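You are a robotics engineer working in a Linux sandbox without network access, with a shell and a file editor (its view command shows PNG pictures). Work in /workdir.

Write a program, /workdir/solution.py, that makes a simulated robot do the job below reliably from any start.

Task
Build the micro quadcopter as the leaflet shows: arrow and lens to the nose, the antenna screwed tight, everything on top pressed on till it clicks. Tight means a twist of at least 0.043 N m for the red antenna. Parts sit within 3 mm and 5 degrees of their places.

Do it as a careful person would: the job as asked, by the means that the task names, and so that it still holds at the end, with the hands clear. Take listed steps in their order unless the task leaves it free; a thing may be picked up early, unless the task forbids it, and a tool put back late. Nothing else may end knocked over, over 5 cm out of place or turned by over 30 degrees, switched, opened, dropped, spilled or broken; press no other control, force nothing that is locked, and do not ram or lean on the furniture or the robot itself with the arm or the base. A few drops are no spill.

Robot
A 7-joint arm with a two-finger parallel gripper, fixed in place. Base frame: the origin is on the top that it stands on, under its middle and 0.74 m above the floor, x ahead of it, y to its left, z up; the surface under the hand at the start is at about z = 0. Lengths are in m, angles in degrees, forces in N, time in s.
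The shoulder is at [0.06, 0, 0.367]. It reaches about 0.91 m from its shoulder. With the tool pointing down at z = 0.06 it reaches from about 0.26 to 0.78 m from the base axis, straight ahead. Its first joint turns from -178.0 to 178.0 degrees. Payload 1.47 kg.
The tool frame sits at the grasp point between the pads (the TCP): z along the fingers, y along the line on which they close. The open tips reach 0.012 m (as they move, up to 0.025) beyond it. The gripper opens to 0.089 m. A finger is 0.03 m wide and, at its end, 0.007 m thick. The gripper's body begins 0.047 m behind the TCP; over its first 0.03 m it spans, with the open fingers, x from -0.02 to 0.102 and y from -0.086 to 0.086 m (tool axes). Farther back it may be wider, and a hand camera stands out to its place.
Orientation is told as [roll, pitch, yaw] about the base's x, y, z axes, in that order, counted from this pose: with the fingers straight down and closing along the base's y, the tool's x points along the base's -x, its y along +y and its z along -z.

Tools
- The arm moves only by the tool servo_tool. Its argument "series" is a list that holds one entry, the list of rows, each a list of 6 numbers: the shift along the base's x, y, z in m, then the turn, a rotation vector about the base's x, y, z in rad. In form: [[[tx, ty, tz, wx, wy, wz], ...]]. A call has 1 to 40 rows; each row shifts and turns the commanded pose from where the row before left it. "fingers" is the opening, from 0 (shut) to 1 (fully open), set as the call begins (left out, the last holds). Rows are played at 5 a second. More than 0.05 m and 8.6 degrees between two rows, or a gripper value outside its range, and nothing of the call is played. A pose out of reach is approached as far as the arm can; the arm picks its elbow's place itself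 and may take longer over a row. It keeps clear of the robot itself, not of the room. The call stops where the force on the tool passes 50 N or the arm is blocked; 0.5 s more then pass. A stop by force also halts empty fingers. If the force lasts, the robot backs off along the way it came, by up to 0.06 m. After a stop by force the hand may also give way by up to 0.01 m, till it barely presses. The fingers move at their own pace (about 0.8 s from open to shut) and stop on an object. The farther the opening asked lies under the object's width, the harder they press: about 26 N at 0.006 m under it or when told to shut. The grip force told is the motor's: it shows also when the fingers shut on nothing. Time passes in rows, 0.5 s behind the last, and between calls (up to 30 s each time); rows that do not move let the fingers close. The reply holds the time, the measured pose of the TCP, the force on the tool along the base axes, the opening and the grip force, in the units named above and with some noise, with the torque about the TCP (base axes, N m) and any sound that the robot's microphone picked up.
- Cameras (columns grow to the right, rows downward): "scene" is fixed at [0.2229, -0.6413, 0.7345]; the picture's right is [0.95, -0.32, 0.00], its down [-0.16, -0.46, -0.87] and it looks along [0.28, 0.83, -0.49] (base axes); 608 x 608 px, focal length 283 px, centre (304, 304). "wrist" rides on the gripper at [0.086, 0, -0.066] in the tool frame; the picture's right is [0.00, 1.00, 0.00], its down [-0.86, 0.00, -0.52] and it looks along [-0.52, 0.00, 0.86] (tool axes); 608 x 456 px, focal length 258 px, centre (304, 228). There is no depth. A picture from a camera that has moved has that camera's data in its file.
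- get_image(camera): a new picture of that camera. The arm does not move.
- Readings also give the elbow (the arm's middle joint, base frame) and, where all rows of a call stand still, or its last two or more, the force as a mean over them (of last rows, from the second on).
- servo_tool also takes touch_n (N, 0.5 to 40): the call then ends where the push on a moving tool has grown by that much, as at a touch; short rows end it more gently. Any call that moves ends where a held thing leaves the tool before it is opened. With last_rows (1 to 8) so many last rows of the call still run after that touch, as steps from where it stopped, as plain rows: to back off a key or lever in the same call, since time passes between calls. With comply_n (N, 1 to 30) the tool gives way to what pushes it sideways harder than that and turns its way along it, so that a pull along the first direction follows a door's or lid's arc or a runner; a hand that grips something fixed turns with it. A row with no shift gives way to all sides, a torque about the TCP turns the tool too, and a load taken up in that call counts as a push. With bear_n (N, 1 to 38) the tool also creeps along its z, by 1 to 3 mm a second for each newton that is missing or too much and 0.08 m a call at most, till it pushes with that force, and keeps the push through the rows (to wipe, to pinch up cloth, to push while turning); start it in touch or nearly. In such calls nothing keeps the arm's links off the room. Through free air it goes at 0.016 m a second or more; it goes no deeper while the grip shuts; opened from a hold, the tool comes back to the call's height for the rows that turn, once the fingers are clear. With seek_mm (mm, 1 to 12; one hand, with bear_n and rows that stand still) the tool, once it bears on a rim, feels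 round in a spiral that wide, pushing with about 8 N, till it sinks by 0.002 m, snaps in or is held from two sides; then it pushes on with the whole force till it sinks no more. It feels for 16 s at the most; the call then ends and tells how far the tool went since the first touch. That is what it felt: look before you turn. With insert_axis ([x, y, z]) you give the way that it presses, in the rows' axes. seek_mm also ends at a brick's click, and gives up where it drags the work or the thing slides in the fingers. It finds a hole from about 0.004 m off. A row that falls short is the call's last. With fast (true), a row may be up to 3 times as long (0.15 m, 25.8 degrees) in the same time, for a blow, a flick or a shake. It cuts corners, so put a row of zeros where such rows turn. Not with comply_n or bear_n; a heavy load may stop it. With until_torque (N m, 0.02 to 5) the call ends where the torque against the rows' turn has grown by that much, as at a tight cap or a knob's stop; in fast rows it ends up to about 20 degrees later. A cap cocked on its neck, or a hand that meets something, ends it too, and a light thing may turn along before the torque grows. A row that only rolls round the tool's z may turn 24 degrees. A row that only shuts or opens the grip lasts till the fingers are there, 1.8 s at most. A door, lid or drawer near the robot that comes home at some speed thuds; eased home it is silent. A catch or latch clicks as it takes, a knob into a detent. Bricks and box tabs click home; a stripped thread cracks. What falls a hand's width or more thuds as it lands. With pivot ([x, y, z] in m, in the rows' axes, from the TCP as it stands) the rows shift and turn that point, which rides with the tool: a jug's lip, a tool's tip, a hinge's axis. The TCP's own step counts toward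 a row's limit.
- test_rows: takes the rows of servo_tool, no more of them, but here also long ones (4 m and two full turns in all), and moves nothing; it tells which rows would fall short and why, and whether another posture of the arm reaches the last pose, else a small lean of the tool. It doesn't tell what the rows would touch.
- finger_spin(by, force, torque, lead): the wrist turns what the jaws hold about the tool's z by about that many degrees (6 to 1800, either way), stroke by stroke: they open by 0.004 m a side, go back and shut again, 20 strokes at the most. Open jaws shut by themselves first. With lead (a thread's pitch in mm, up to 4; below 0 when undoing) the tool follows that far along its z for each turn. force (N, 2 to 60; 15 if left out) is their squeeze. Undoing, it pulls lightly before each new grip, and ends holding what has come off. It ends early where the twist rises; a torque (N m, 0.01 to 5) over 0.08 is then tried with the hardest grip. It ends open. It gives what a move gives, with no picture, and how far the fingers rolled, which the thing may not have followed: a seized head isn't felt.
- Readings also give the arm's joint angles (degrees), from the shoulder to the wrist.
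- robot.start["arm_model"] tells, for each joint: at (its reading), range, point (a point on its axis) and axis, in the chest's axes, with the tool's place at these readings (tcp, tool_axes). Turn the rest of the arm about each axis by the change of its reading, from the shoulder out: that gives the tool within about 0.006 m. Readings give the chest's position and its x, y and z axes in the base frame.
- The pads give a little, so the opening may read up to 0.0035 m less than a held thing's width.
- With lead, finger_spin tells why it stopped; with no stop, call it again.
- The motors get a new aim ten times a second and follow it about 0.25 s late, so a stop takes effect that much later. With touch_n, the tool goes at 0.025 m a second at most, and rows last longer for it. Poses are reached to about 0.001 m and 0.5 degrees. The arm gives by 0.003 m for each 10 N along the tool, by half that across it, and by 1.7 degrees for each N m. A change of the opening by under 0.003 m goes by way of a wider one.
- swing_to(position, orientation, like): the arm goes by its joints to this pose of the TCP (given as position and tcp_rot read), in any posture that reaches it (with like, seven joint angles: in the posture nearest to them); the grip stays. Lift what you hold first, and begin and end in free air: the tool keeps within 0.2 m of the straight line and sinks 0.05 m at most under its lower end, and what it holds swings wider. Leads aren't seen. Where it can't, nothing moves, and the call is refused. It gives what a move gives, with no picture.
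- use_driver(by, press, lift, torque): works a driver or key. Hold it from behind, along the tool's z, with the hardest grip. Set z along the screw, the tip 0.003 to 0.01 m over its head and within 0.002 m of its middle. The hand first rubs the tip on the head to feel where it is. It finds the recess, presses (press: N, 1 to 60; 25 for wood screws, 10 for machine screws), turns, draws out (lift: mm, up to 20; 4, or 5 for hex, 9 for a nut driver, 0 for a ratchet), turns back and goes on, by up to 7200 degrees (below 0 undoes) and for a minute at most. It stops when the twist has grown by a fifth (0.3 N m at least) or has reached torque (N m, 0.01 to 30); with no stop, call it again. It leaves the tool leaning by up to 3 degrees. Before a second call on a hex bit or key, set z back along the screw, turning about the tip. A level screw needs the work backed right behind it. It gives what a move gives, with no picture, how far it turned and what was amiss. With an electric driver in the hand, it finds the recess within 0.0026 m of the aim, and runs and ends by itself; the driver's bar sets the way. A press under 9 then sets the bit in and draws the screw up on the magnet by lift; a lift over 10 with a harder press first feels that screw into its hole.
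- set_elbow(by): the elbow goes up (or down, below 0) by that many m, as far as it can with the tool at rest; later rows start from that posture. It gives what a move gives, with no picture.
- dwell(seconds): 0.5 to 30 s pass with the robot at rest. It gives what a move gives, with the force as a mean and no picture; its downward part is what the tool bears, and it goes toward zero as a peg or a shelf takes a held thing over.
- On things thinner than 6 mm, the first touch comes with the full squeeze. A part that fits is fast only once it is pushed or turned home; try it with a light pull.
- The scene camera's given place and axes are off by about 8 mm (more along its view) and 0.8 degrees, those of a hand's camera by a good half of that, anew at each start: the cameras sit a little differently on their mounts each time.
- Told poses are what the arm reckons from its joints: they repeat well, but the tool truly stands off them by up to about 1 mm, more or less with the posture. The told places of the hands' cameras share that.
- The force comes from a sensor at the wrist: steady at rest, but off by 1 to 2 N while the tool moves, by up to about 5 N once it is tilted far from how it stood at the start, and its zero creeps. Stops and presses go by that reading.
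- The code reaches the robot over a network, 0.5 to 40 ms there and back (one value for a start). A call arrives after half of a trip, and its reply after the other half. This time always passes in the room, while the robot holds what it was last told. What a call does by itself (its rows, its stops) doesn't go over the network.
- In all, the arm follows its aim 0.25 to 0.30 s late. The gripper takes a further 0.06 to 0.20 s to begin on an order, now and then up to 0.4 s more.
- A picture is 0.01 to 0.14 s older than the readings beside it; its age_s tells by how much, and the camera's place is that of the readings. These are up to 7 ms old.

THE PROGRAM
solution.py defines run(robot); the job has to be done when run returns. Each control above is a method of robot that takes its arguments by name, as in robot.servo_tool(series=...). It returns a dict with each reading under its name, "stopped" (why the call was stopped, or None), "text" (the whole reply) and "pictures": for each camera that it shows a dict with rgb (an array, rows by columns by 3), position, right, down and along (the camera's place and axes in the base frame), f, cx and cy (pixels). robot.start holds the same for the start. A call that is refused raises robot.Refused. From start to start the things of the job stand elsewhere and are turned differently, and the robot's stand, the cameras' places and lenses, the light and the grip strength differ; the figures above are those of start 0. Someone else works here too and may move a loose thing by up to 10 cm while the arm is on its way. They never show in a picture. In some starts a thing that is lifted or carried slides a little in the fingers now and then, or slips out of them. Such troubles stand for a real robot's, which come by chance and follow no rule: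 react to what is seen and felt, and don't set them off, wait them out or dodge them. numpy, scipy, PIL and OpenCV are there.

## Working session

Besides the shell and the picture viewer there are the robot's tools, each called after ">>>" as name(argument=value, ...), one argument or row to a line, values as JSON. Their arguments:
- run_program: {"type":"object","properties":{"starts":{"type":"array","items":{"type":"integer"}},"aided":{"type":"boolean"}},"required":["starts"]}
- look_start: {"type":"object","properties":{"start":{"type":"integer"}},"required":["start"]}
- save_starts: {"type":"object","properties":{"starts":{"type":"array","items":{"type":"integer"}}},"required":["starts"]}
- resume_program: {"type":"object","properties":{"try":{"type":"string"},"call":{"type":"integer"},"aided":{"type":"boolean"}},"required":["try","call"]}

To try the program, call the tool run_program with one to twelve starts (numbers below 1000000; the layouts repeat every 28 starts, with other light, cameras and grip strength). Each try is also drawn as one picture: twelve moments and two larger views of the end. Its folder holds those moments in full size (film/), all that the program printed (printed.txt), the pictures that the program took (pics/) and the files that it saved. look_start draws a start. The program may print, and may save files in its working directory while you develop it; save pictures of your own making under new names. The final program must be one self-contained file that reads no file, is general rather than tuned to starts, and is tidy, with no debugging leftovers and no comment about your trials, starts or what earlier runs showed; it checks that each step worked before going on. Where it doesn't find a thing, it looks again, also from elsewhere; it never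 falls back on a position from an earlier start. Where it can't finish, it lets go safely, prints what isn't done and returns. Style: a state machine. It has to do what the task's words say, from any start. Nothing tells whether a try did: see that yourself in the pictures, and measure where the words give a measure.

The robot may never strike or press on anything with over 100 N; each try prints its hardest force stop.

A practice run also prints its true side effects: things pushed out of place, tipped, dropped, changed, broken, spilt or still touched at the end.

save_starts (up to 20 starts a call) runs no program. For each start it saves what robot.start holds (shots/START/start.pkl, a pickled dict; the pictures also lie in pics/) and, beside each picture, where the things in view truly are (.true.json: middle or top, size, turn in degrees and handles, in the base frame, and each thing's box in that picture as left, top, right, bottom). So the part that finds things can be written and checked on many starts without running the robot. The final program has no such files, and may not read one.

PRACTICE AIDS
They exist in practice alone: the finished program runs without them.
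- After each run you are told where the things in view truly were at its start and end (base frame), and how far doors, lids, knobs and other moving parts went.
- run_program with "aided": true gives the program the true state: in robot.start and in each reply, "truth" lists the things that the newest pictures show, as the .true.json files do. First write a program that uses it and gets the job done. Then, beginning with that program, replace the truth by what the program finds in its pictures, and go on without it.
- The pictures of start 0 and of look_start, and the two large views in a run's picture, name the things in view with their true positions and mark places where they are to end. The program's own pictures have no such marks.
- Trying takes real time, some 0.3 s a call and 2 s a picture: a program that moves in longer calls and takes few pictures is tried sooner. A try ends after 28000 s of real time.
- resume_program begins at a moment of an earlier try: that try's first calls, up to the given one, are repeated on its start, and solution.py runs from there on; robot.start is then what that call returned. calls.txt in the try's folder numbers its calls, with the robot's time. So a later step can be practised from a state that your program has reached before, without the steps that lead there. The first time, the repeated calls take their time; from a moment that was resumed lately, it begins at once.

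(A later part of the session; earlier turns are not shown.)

```bash
cd /workdir && cat tr.sh; grep -n "GRIP\|slipped\|missed" runs/050_start119/trace.txt | tail -30; wc -l runs/050_start119/trace.txt; cat tmp/m2.py
```

```text
#!/bin/sh
# tr.sh RUN from to : compact trace
grep -v 'image$' runs/$1/trace.txt | sed -e 's/servo_tool //; s/stopped in row \([0-9]*\): the force on the tool changed by as much as was asked; the commanded pose now lies/touch r\1/; s/; the commanded pose is now the measured one//; s/ *{} */ /; s/, /,/g' -e "s/'//g" | awk -v a=$2 -v b=$3 '{ if (match($0,/#[0-9]+/)) n=substr($0,RSTART+1,RLENGTH-1)+0; if (n>=a && n<=b) print }' | cut -c1-${4:-200}
396:  !! grip: the orange propeller slipped out of the fingers
544:  !! grip: the fingers missed the orange propeller
561:  !! grip: the orange propeller slipped out of the fingers
657 runs/050_start119/trace.txt
import sys; sys.path.insert(0,'/workdir/dev')
from lg import *
L=Log(sys.argv[1]); a,b=map(int,sys.argv[2:4])
ims=[]
for n in [k for k in L.v if a<=k<=b]:
    v=L.view(n); B=L.builder(n-1)
    h=[e for e in L.e if e[0]=='hold' and e[1]==n]
    p=origin(v.tool@shift(.015*Z)) if h else B.item.centre
    ims.append(zoom(v,p,.09,400,label=str(n),gamma=.7))
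montage(ims,cols=4)
```

```bash
cd /workdir && cat src/h_planner.py src/f_parts.py
```

```text
# ----------------------------------------------------------------------------------------- planner

SHOULDER = np.array([.06, 0, .367])
MOST_LEAN, MOST_SLANT, STANDOFF, RELEASE = 67, 42, .04, .007
SOUND_GRIP = 6.5   # the most that a grip may cost in which a part is fitted
DETOURS = [(0, 0, 0, 0), (.025, 0, 0, 0), (.05, 0, 0, 0), (.05, 0, .5, .5), (.08, 0, 0, 0), (.08, 0, .7, .7),
           (.08, 0, 0, .8), (.05, .4, 0, 0), (.12, 0, 0, 0), (.12, 0, 1, 1), (.12, .5, 1, 1), (.12, .5, 0, 1),
           (.2, .5, 1, 1), (.2, .5, 0, 1), (.3, .8, 1, 1)]
SKEWS = [turn(axis, degrees) for axis in (X, Z) for degrees in (20, -20)]


class Setback(Exception):
    """Something went wrong that a fresh try may put right."""


def azimuth(points):
    return np.degrees(np.arctan2(points[..., 1], points[..., 0] - SHOULDER[0]))


def lean(tools):
    return angle_between(tools[..., :3, 2], -Z)


def yaw(tools):
    twist = tools @ FINGERS_DOWN
    return np.degrees(np.arctan2(twist[..., 1, 0] - twist[..., 0, 1], twist[..., 0, 0] + twist[..., 1, 1]))


def heading(tools):
    """How far the camera's side of the hand is turned from pointing away from the robot."""
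    return (yaw(tools) - azimuth(origin(tools))) % 360 - 180


def strain(tools):
    return .6 * (lean(tools) / 40) ** 2 + .4 * (heading(tools) / 110) ** 2


def blend(a, b, shares, uprightness):
    """Attitudes between those of two tool poses, which never turn the wrist through its stop."""
    ends = np.array([a, b])
    yaws = heading(ends) + 180 + azimuth(origin(ends))
    leans = Rotation.from_matrix((ends @ FINGERS_DOWN @ turn(Z, -yaws))[:, :3, :3]).as_rotvec()
    weights = np.c_[1 - shares, shares]
    leaning = Rotation.from_rotvec((1 - uprightness[:, None]) * weights @ leans)
    return pose(leaning.as_matrix()) @ turn(Z, weights @ yaws) @ FINGERS_DOWN


def slant_cost(kind, grips, _width):
    """For each grip, the cost of holding the hand aslant while the part is upright."""
    slant = lean(grips)
    return np.where(slant < (1 if kind.joint is Joint.THREAD else MOST_SLANT), (slant / 30) ** 2, np.inf)


def ways_down(kind, grips, width, most_tilt=180, slack=0):
    """For each grip, the best way to put the part down: its cost, the tool's direction that is then up, and
    the part's direction that is up once it lies.

    Where the hand keeps a part from lying flat, it is let go on an edge from which it falls the right way.
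    A slack of 1 widens the limits by as much as a part may sit differently in the fingers than was planned.
    """
    corners, tips = kind.shape.corners[ConvexHull(kind.shape.corners).vertices], np.arange(0, 75, 5)
    costs, ups, rests = np.full(len(grips), np.inf), np.zeros((len(grips), 3)), np.zeros((len(grips), 3))
    for rest, sense in product([r for r in kind.rests if angle_between(r, Z) <= most_tilt], (1, -1)):
        flat = rest @ grips[:, :3, :3]
        k = np.nonzero(abs(flat[:, 1]) < .45)[0]
        up = flat[k] @ turn(Y, sense * tips)[:, :3, :3]
        own_up = np.einsum('nij,tnj->tni', grips[k, :3, :3], up)
        lowest = (own_up @ corners.T).min(-1)
        rising = np.diff(kind.balance * own_up[..., 2] - lowest, axis=0, append=-np.inf) > 0
        falls_right = np.logical_and.accumulate(rising) | (tips == 0)[:, None]
        room = (up @ hand(width)[0].corners.T).min(-1) + (own_up * origin(grips[k])).sum(-1) - lowest
        leaning = angle_between(-up, Z)
        cost = angle_between(rest, Z) / 12 + tips[:, None] / 20 + (leaning / 50) ** 2 + 4 * ramp(-room, -.001, .015)
        excess = np.maximum((leaning - MOST_LEAN) / 5, (-room - (0 if kind.joint is Joint.THREAD else .015)) / .005)
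        cost = np.where(falls_right & (excess < slack), cost + 2 * (excess > 0), np.inf)
        best = cost.argmin(0), np.arange(len(k))
        better = cost[best] < costs[k]
        costs[k[better]], ups[k[better]], rests[k[better]] = cost[best][better], up[best][better], rest
    return costs, ups, rests


def moving_cost(kind, grips, width):
    """For each grip, the cost of putting the part down elsewhere, if need be just as it hangs."""
    return np.minimum(ways_down(kind, grips, width)[0], 20)


@dataclass
class Grip:
    tool: np.ndarray      # in the part's frame, as the fingers begin to close
    held: np.ndarray      # the same, if they turn the part square
    width: float
    opening: float
    way: np.ndarray       # from the grip to where the open hand waits
    lift: np.ndarray      # from the grip to where the part is free
    direct: bool = False  # whether the part can go to its seat in this grip

    @property
    def askew(self):
        return apart(self.tool, self.held)[1] > 1


class Planner:
    """Chooses poses and ways for the hand in the room as it is now, apart from the part being handled."""

    def __init__(self, arm, room, handled=None):
        self.arm, self.room, self.handled = arm, room, handled
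        self.obstacles = room.obstacles(but=handled)
        self.tree = KDTree(self.obstacles[:, :3])

    def reachable(self, tools, passing=False):
        """Whether the arm takes each pose with ease and with room for its wrist and forearm.

        In passing it may come nearer to its stops, and is left to keep clear of its own stand.
        """
        joints, easy = self.arm.kinematics.solve(tools, Kinematics.PASSING if passing else Kinematics.EASY)
        easy &= abs(joints[:, 6] + heading(tools)) < 150
        _, points, axes = self.arm.kinematics.forward(joints)
        elbow, wrist, flange = points[:, 3], points[:, 5], points[:, 6]
        balls = np.stack([wrist + .03 * axes[:, 5], wrist - .03 * axes[:, 5], flange, flange - .07 * axes[:, 6],
                          .75 * wrist + .25 * elbow, (wrist + elbow) / 2], 1)
        gaps = [self.room.ground(balls), (self.room.backdrop if passing else self.room.furniture)(balls),
                self.tree.query(balls, distance_upper_bound=.06)[0]]
        return easy & (np.min(gaps, (0, 2)) > .054)

    @staticmethod
    def misses(shape, at, obstacles, margin):
        local = transform(inverse(at), obstacles[:, :3])
        near = ((local > shape.corners.min(0) - .015) & (local < shape.corners.max(0) + .015)).all(1)
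        return not near.any() or (shape.distance(local[near]) - obstacles[near, 3]).min() > margin

    def clear(self, tool, opening, margin=0.):
        shape, points = hand(opening)
        return (self.room.clearance(transform(tool, points)).min() > margin + .7 * MM
                and self.misses(shape, tool, self.obstacles, margin))

    def snags(self, cloud, way):
        """Whether a part would catch on another one when drawn out this way."""
        eye, covered = cloud.mean(0) + unit(way), np.zeros(len(cloud), bool)
        for shape, at in self.room.bodies(but=self.handled):
            points = transform(inverse(at), [eye, *cloud])
            if norm(points - shape.middle, axis=1).min() < shape.radius + .02:
                covered |= shape.cast(points[0], points[1:] - points[0])[1] < .997
        return covered.mean() > .04

    def way_up(self, tool, width, part, way_in):
        """A short straight way by which the closed hand can draw a part out, or None."""
        for way in (way_in, STANDOFF * Z):
            if not self.snags(part.cloud, way) and all(self.clear(shift(s * way) @ tool, width) for s in (.2, .5, 1)):
                return way
        return None

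    def way_out(self, tool, opening, part, leaving=False):
        """A short straight way by which the open hand can come to a part or leave it, or None."""
        closing, cloud = tool[:3, 1], part.cloud
        gap = hand(opening)[0].distance(transform(inverse(tool), cloud)).min() - .3 * MM if leaving else MM
        up, own = unit(Z - closing[2] * closing), np.c_[cloud, np.full(len(cloud), min(gap, MM))]
        for way in STANDOFF * np.array([up, -tool[:3, 2], *turn(closing, [35, -35])[:, :3, :3] @ up]):
            poses = shift(np.outer([0, .2, .5, 1], way)) @ tool
            if (all(self.clear(p, opening) and self.misses(hand(opening)[0], p, own, 0) for p in poses)
                    and self.room.furniture(cloud + way).min() > 2 * MM):
                return way
        return None

    def seat_for(self, step, grip, width, margin=0.):
        """Of the seats that are alike, one that the hand can take the part to, and the way out; or None."""
        if lean(grip) > (4 if step.kind.joint is Joint.THREAD else MOST_SLANT + 5):
            return None
        seats = self.room.frame @ step.seats
        for seat in seats[np.argsort(strain(seats @ grip))[:3]]:
            tools = shift(np.outer([0, .008, .018, .03], Z)) @ seat @ grip
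            if all(self.clear(tool, width, margin) for tool in tools):
                way = self.way_out(shift(-margin * Z) @ tools[0], width + RELEASE, Item(step.kind, seat), margin < 0)
                if way is not None and self.reachable(tools[:1], passing=margin < 0)[0]:
                    return inverse(self.room.frame) @ seat, way
        return None

    def worked_out(self, item, grip, held, width):
        """The whole plan for a grip, or None. The fingers must meet no other part, even if they close too far."""
        tool, own = item.pose @ grip, transform(inverse(held), item.kind.shape.cloud)
        if not (self.clear(tool, width) and hand(width + 3 * MM)[0].distance(own).min() >= 0
                and all(self.misses(hand(share * width)[0], tool, self.obstacles, 0) for share in (.8, .6))):
            return None
        for gap in (.016, .011, .007) if np.allclose(grip, held) else (.026, .018, .011):
            opening = min(width + gap, FULL_OPENING)
            way = self.way_out(tool, opening, item)
            if way is not None and self.reachable(shift([way, 1.5 * way]) @ tool, passing=True).all():
                lift = way if item in self.room.built else self.way_up(tool, width, item, way)
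                return None if lift is None else Grip(grip, held, width, opening, way, lift)
        return None

    def grips(self, item, extra_cost, failed=(), nipping=False, askew=False, most=np.inf):
        """Yields the grips that the hand can take on a part, the cheapest first."""
        options = []
        for pinch, skew in product(item.kind.nips if nipping else item.kind.pinches, SKEWS if askew else [pose()]):
            tips = shift(fingertip(pinch.width) * Z)
            grips = pinch.tools @ tips @ skew @ inverse(tips)
            tools = item.pose @ grips
            k = np.nonzero(lean(tools) < MOST_LEAN)[0]
            k = k[self.room.clearance(transform(tools[k], hand(pinch.width)[0].corners)).min(1) > .7 * MM]
            costs = pinch.costs[k] + strain(tools[k]) + extra_cost(item.kind, pinch.tools[k], pinch.width)
            for other in failed if len(k) else []:
                away, turned = apart(other, tools[k])
                costs += 1.5 * ramp(turned, 45, 5) * (away < .03)
            options += [(cost, grips[i], pinch.tools[i], pinch.width) for cost, i in zip(costs, k) if cost < most]
        options.sort(key=lambda option: option[0])
        for first in range(0, len(options), 200):
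            batch = [option[1:] for option in options[first:first + 200]]
            reachable = self.reachable(item.pose @ np.array([grip for grip, *_ in batch]))
            yield from filter(None, (self.worked_out(item, *option) for option in compress(batch, reachable)))

    def righting_grips(self, item, failed=()):
        """Yields the grips in which a part can be put down upright, or at least nearer to that."""
        most_tilt = max(angle_between(item.pose[:3, 2], Z) - 45, 0)
        return self.grips(item, lambda *grips: ways_down(*grips, most_tilt)[0], failed)

    def grip_for(self, step, failed):
        """A sound grip that takes the handled part to the step's seat, else one to put it down better; or None."""
        item = self.handled
        for grip in islice(self.grips(item, slant_cost, failed, most=SOUND_GRIP), 150) if step else ():
            if self.seat_for(step, grip.tool, grip.width):
                return replace(grip, direct=True)
        moving = [self.grips(item, moving_cost, failed, nipping, askew) for askew, nipping in product((0, 1), (0, 1))]
        return next(chain(self.righting_grips(item, failed), *moving), None)

    def free_spots(self):
        """Open places on the board or in front of it, at an easy reach and off its edges, the best first."""
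        local = np.vstack([grid(np.arange(-.24, .25, .02), np.arange(-.1, .07, .02), [0]),
                           grid(np.arange(-.3, .31, .02), [-.185], [0])])
        local = local[abs(local[:, :2]).max(1) > .11]
        spots = transform(self.room.jig, local)
        spots[:, 2] = self.room.ground_height(spots)
        space = np.minimum(self.tree.query(spots)[0], self.room.furniture(spots + .07 * Z) - .03)
        reach = norm((spots - SHOULDER)[:, :2], axis=1)
        inset = (BOARD_HALF - abs(local[:, :2])).min(1)
        merit = np.minimum(space, .085) - .15 * np.maximum(abs(reach - .5) - .06, 0) + .02 * ramp(inset, .02, .08)
        order = np.argsort(-merit)
        return spots[order][space[order] > .04]

    def rests(self, grip, width):
        """Yields tool poses for putting the handled part down in the open, the way out, and how it then lies."""
        kind = self.handled.kind
        (cost,), (up,), (rest,) = ways_down(kind, grip[None], width, slack=1)
        attitude = align(up, Z) if cost < np.inf else FINGERS_DOWN
        part = attitude @ inverse(grip)
        hands = np.vstack([hand(opening)[0].corners for opening in (width, width + 2 * RELEASE)])
        lowest = min(transform(part, kind.shape.corners)[:, 2].min(), transform(attitude, hands)[:, 2].min() - MM)
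        centred = shift([*-origin(part @ shift(kind.shape.middle))[:2], -lowest]) @ attitude
        lying = (align(part[:3, :3] @ rest, Z) if cost < np.inf else pose()) @ pose(part[:3, :3])
        lying = lying @ shift(-kind.shape.middle)
        lying = shift(-transform(lying, kind.shape.corners)[:, 2].min() * Z) @ lying
        for spot in self.free_spots()[:40]:
            places = shift(spot) @ turn(Z, np.arange(0, 360, 20))
            places = places[self.reachable(places @ centred)]
            for place in places[np.argsort(strain(places @ centred))]:
                tool = place @ centred
                way = self.way_out(tool, width + 2 * RELEASE, Item(kind, tool @ inverse(grip)), leaving=True)
                if way is not None:
                    yield tool, way, Item(kind, place @ lying)

    def rest_for(self, grip, width):
        """The tool's pose for putting the handled part down so that it can be righted, and the way out."""
        first = None
        for tool, way, lying in islice(self.rests(grip, width), 0, 120, 3):
            if lying.pose[2, 2] > .9 or len(list(islice(self.righting_grips(lying), 4))) == 4:
                return tool, way
            first = first or (tool, way)
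        if first is None:
            raise Setback(f'no room to put the {self.handled.kind.name} down')
        return first

    def viewpoints(self, target, distance, earlier):
        """Yields tool poses that put target in the middle of the picture, unlike the earlier views."""
        mount = self.arm.mount
        outward = np.cross(unit((target - SHOULDER) * (1, 1, 0)), Z)
        attitudes = turn(outward, [0, 20, 35, -20])[:, None] @ turn(Z, np.arange(0, 360, 15)) @ FINGERS_DOWN
        backs = shift(-origin(mount @ shift(np.outer([1, 1.35], distance * Z))))
        tools = (shift(target) @ attitudes.reshape(-1, 1, 4, 4) @ backs).reshape(-1, 4, 4)
        eyes = origin(tools @ mount)
        costs = strain(tools) + np.resize([0, 1], len(tools)) + 2 * ramp(angle_between(eyes - target, Z), 35, 60)
        costs += .002 * abs(heading(tools) - heading(self.arm.tool))
        unlike = [angle_between(eyes - target, origin(view.camera) - target) for view in earlier]
        costs += 2 * ramp(np.min(unlike, axis=0, initial=55), 55, 10)
        marks = target + .012 * directions(8) * (1, 1, .3)
        for shape, at in self.room.screens(target, but=self.handled) if self.handled else []:
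            costs += [3 * (shape.cast(eye, transform(inverse(at), marks) - eye)[1] < 1).mean()
                      for eye in transform(inverse(at), eyes)]
        order = np.argsort(costs)
        for k in order[self.reachable(tools[order])]:
            if self.room.in_sight(eyes[k], target) and self.clear(tools[k], FULL_OPENING, .008):
                yield tools[k]

    def detour(self, start, goal, lift, inward, at_ends, midway):
        """Poses that lead up, across and down, with the gap to keep at each.

        The way rises by lift and bends toward the frame by the share inward. The hand is righted by the share
        at_ends where the way across begins and ends, and by the share midway in between.
        """
        low = max(start[2, 3], goal[2, 3])
        a, b, middle = (np.r_[origin(p)[:2], max(low, min(low + lift, .36))] for p in (start, goal, self.room.frame))
        a, b = (p + .06 * inward * unit(middle - p) for p in (a, b))
        via = (a + b) / 2 * (1 - inward) + middle * inward
        turning = abs(heading(goal) - heading(start)) + abs(azimuth(b) - azimuth(a)) + lean(goal) + lean(start)
        across = 2 + 2 * int(max((norm(via - a) + norm(b - via)) / .036, turning / 8))
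        up, down = (2 + 2 * int(norm(q - origin(p)) / .03) for p, q in ((start, a), (goal, b)))
        stages = np.cumsum([0, up, across // 2, across // 2, down])
        along = partial(np.interp, np.arange(stages[-1] + 1), stages)
        points = np.transpose([along(axis) for axis in zip(origin(start), a, via, b, origin(goal))])
        poses = shift(points) @ blend(start, goal, along([0, 0, .5, 1, 1]), along([0, at_ends, midway, at_ends, 0]))
        return poses, np.where(along([0, 1, 1, 1, 0]) < 1, -MM, .005)

    def route(self, goal, opening, hold=None):
        """A low way from the tool to goal that clears everything, also with a part held at hold; or None."""
        start = self.arm.tool
        for detour in DETOURS:
            poses, gaps = (column[1:] for column in self.detour(start, goal, *detour))
            if all(self.clear(p, opening, gap) and self.clears_part(p, hold, gap) for p, gap in zip(poses, gaps)):
                way = poses[1::2]
                if (self.reachable(way[1:], passing=True).all()
                        and not self.arm.objection(way[::-(len(way) // 30 + 1)][::-1])):
                    return list(way)
        return None

    def clears_part(self, tool, hold, margin):
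        if hold is None:
            return True
        shape, at = self.handled.kind.shape, tool @ hold
        return (self.room.clearance(transform(at, shape.corners)).min() > margin
                and self.misses(shape, at, self.obstacles, margin))


# ------------------------------------------------------------------------------------------- parts

MATCH = .4


class Pinch:
    """The ways to close the fingers along an axis on one point of a part (mm), the tips up to depth past it."""

    def __init__(self, axes, point, width, depth, cost=0.):
        self.width = width * MM
        side, sink = grid([0, -6, 6, -10, 10, -12.5, 12.5], np.unique([2, depth / 2 + 1, depth])).T
        pads = shift(np.c_[side * MM, 0 * side, sink * MM - fingertip(self.width)])
        aims = [shift(np.multiply(point, MM)) @ align(Y, axis) @ turn(Y, np.arange(0, 360, 10)) for axis in axes]
        self.tools = (np.concatenate(aims)[:, None] @ pads).reshape(-1, 4, 4)
        self.costs = np.resize(cost + .8 * (side / 12) ** 2 + .2 * (depth - sink), len(self.tools))


def level_axes(step):
    return turn(Z, np.arange(0, 360, step))[:, :3, 0]


class Joint(Enum):
    """How a part is held on the build."""
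    PINS = auto()
    CATCH = auto()
    THREAD = auto()


@dataclass(eq=False)
class Kind:
    name: str
    shape: Shape
    colour: str       # the colour to look for
    pinches: list
    rests: list       # its own directions that may point up while it lies flat
    spins: range      # turns about its own z to try in a search
    symmetry: int     # how many turns about its own z leave it the same
    lead: float       # how far above its seat it first meets the build
    balance: float    # the height of its centre of mass
    joint: Joint = Joint.CATCH
    push: float = 22  # the most that it is pushed with while held (N); with 0 it is let go, then pressed on
    rim: float = 0    # the radius of its rim, if it is a ring
    nips: tuple = ()  # pinches that are only good for drawing it out of a corner

    @property
    def alike(self):
        return turn(Z, np.arange(self.symmetry) * 360 / self.symmetry)

    def in_doubt(self, fits):
        """Whether the best of the fits is weak, or has a close rival in another attitude."""
        (best, top), rivals = fits[0], fits[1:]
        return top < MATCH + .1 or any(score > top - .06 and apart(best @ self.alike, rival)[1].min() > 25
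                                       for rival, score in rivals)


def controller_kind():
    pinches = [Pinch(level_axes(90), (0, 0, 4), 32.6, 2.5),
               *[Pinch([X, -X], (0, y, 4), 32.6, 2.5, cost=1) for y in (-9, 9)],
               *[Pinch([Y, -Y], (x, 0, 4), 32.6, 2.5, cost=1) for x in (-9, 9)]]
    return Kind('flight controller', Shape(controller_shape()), 'circuit', pinches, rests=[Z, -Z],
                spins=range(0, 90, 30), symmetry=1, lead=.0096, balance=.0062, joint=Joint.PINS, push=10)


def camera_kind():
    pinches = [Pinch([X, -X], (0, 0, 12), 18.6, 5),
               Pinch([Y, -Y], (0, -5, 12.3), 26.5, 5, cost=1),
               Pinch([Z, -Z], (0, 0, 9.6), 19.2, 5, cost=1)]
    return Kind('camera', Shape(camera_shape()), 'blue', pinches, rests=[Z, -Z, X, -X, -Y],
                spins=range(0, 90, 30), symmetry=1, lead=.005, balance=.0098)


def cover_kind():
    pinches = [Pinch([X, -X], (0, 0, 15), 38.4, 8),
               Pinch([Y, -Y], (0, 0, 20.5), 62.8, 6, cost=1),
               *[Pinch([X, -X], (0, y, 16), 38.4, 2, cost=1.5) for y in (-14, 14)]]
    return Kind('cover', Shape(cover_shape()), 'yellow', pinches, rests=[Z, -Z, X, -X],
                spins=range(0, 180, 30), symmetry=2, lead=.013, balance=.015)


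def battery_kind():
    pinches = [Pinch([X, -X], (0, 0, 13), 16.6, 5),
               Pinch([Y, -Y], (0, 0, 11), 57.2, 5, cost=.7),
               Pinch([Z, -Z], (0, 0, 9.6), 19.2, 5, cost=1)]
    return Kind('battery', Shape(battery_shape()), 'purple', pinches, rests=[Z, -Z, X, -X],
                spins=range(0, 180, 30), symmetry=1, lead=.006, balance=.0096, push=0)


def antenna_kind():
    return Kind('antenna', Shape(antenna_shape()), 'red', [Pinch(level_axes(15), (0, 0, 50), 17.4, 7)], rests=[Z],
                spins=range(1), symmetry=24, lead=.007, balance=.04, joint=Joint.THREAD)


def duct_kind():
    return Kind('duct', Shape(duct_shape()), 'shaded', [Pinch(level_axes(15), (0, 0, 16), 58, 8)], rests=[Z, -Z],
                spins=range(0, 120, 30), symmetry=3, lead=.021, balance=.0095, rim=.028)


def propeller_kind(colour, sense):
    pinches = [Pinch([Y, -Y], (0, 0, 7.5), 11.4, 4),
               Pinch([Y, -Y], (0, 0, 3.5), 11.4, 2, cost=1),
               Pinch(level_axes(60)[[1, 2, 4, 5]], (0, 0, 10.2), 11.4, 3.5, cost=2.5),
               Pinch([X, -X], (0, 0, 3.6), 49.2, 4, cost=3),
               Pinch([Z, -Z], (0, 0, 6.2), 12.5, 3, cost=3),
               Pinch(level_axes(30)[[0, 1, 5, 6, 7, 11]], (0, 0, 10.4), 11.4, 4, cost=5)]
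    nips = []
    for along, across, through in np.swapaxes(turn(Z, [0, 180]) @ turn(X, sense * BLADE_PITCH), 1, 2)[:, :3, :3]:
        nips += [Pinch([through, -through], 18 * along + 3.6 * Z, 1, 6),
                 Pinch([across, -across], 19 * along + 3.6 * Z, 9.2, 5, cost=1),
                 Pinch([through, -through], 22 * along + 3.6 * Z, 1, 2, cost=2)]
    return Kind(f'{colour} propeller', Shape(propeller_shape(colour, sense)), colour, pinches, rests=[Z, -Z, Y, -Y],
                spins=range(0, 180, 30), symmetry=2, lead=.007, balance=.0055, nips=tuple(nips))


@lru_cache
def leaflet_steps():
    """The leaflet's steps in order: what goes on, and its seat on the frame (mm)."""
    duct, orange, green = duct_kind(), propeller_kind('orange', 1), propeller_kind('green', -1)
    steps = [(controller_kind(), (0, 0, 11)),
             (camera_kind(), (0, -46.5, 11)),
             (cover_kind(), (0, 0, 11)),
             (battery_kind(), (0, 0, 30.5)),
             (antenna_kind(), (0, 47, 16)),
             *[(duct, (x, y, 11)) for x, y in MOTORS],
             *[(orange if x * y > 0 else green, (x, y, 25.3)) for x, y in MOTORS]]
    return [Step(kind, shift(np.multiply(seat, MM))) for kind, seat in steps]


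@dataclass(eq=False)
class Step:
    kind: Kind
    seat: np.ndarray

    @property
    def seats(self):
        return self.seat @ self.kind.alike


@dataclass(eq=False)
class Item:
    """A part where it was last seen, with how well it matched and whether that was from near by."""
    kind: Kind
    pose: np.ndarray
    score: float = 1
    near: bool = True
    trouble: float = 0

    @property
    def centre(self):
        return origin(self.pose @ shift(self.kind.shape.middle))

    @property
    def cloud(self):
        return transform(self.pose, self.kind.shape.cloud)

    def encircles(self, other):
        return not other.kind.rim and norm(other.centre - self.centre) < self.kind.rim
```

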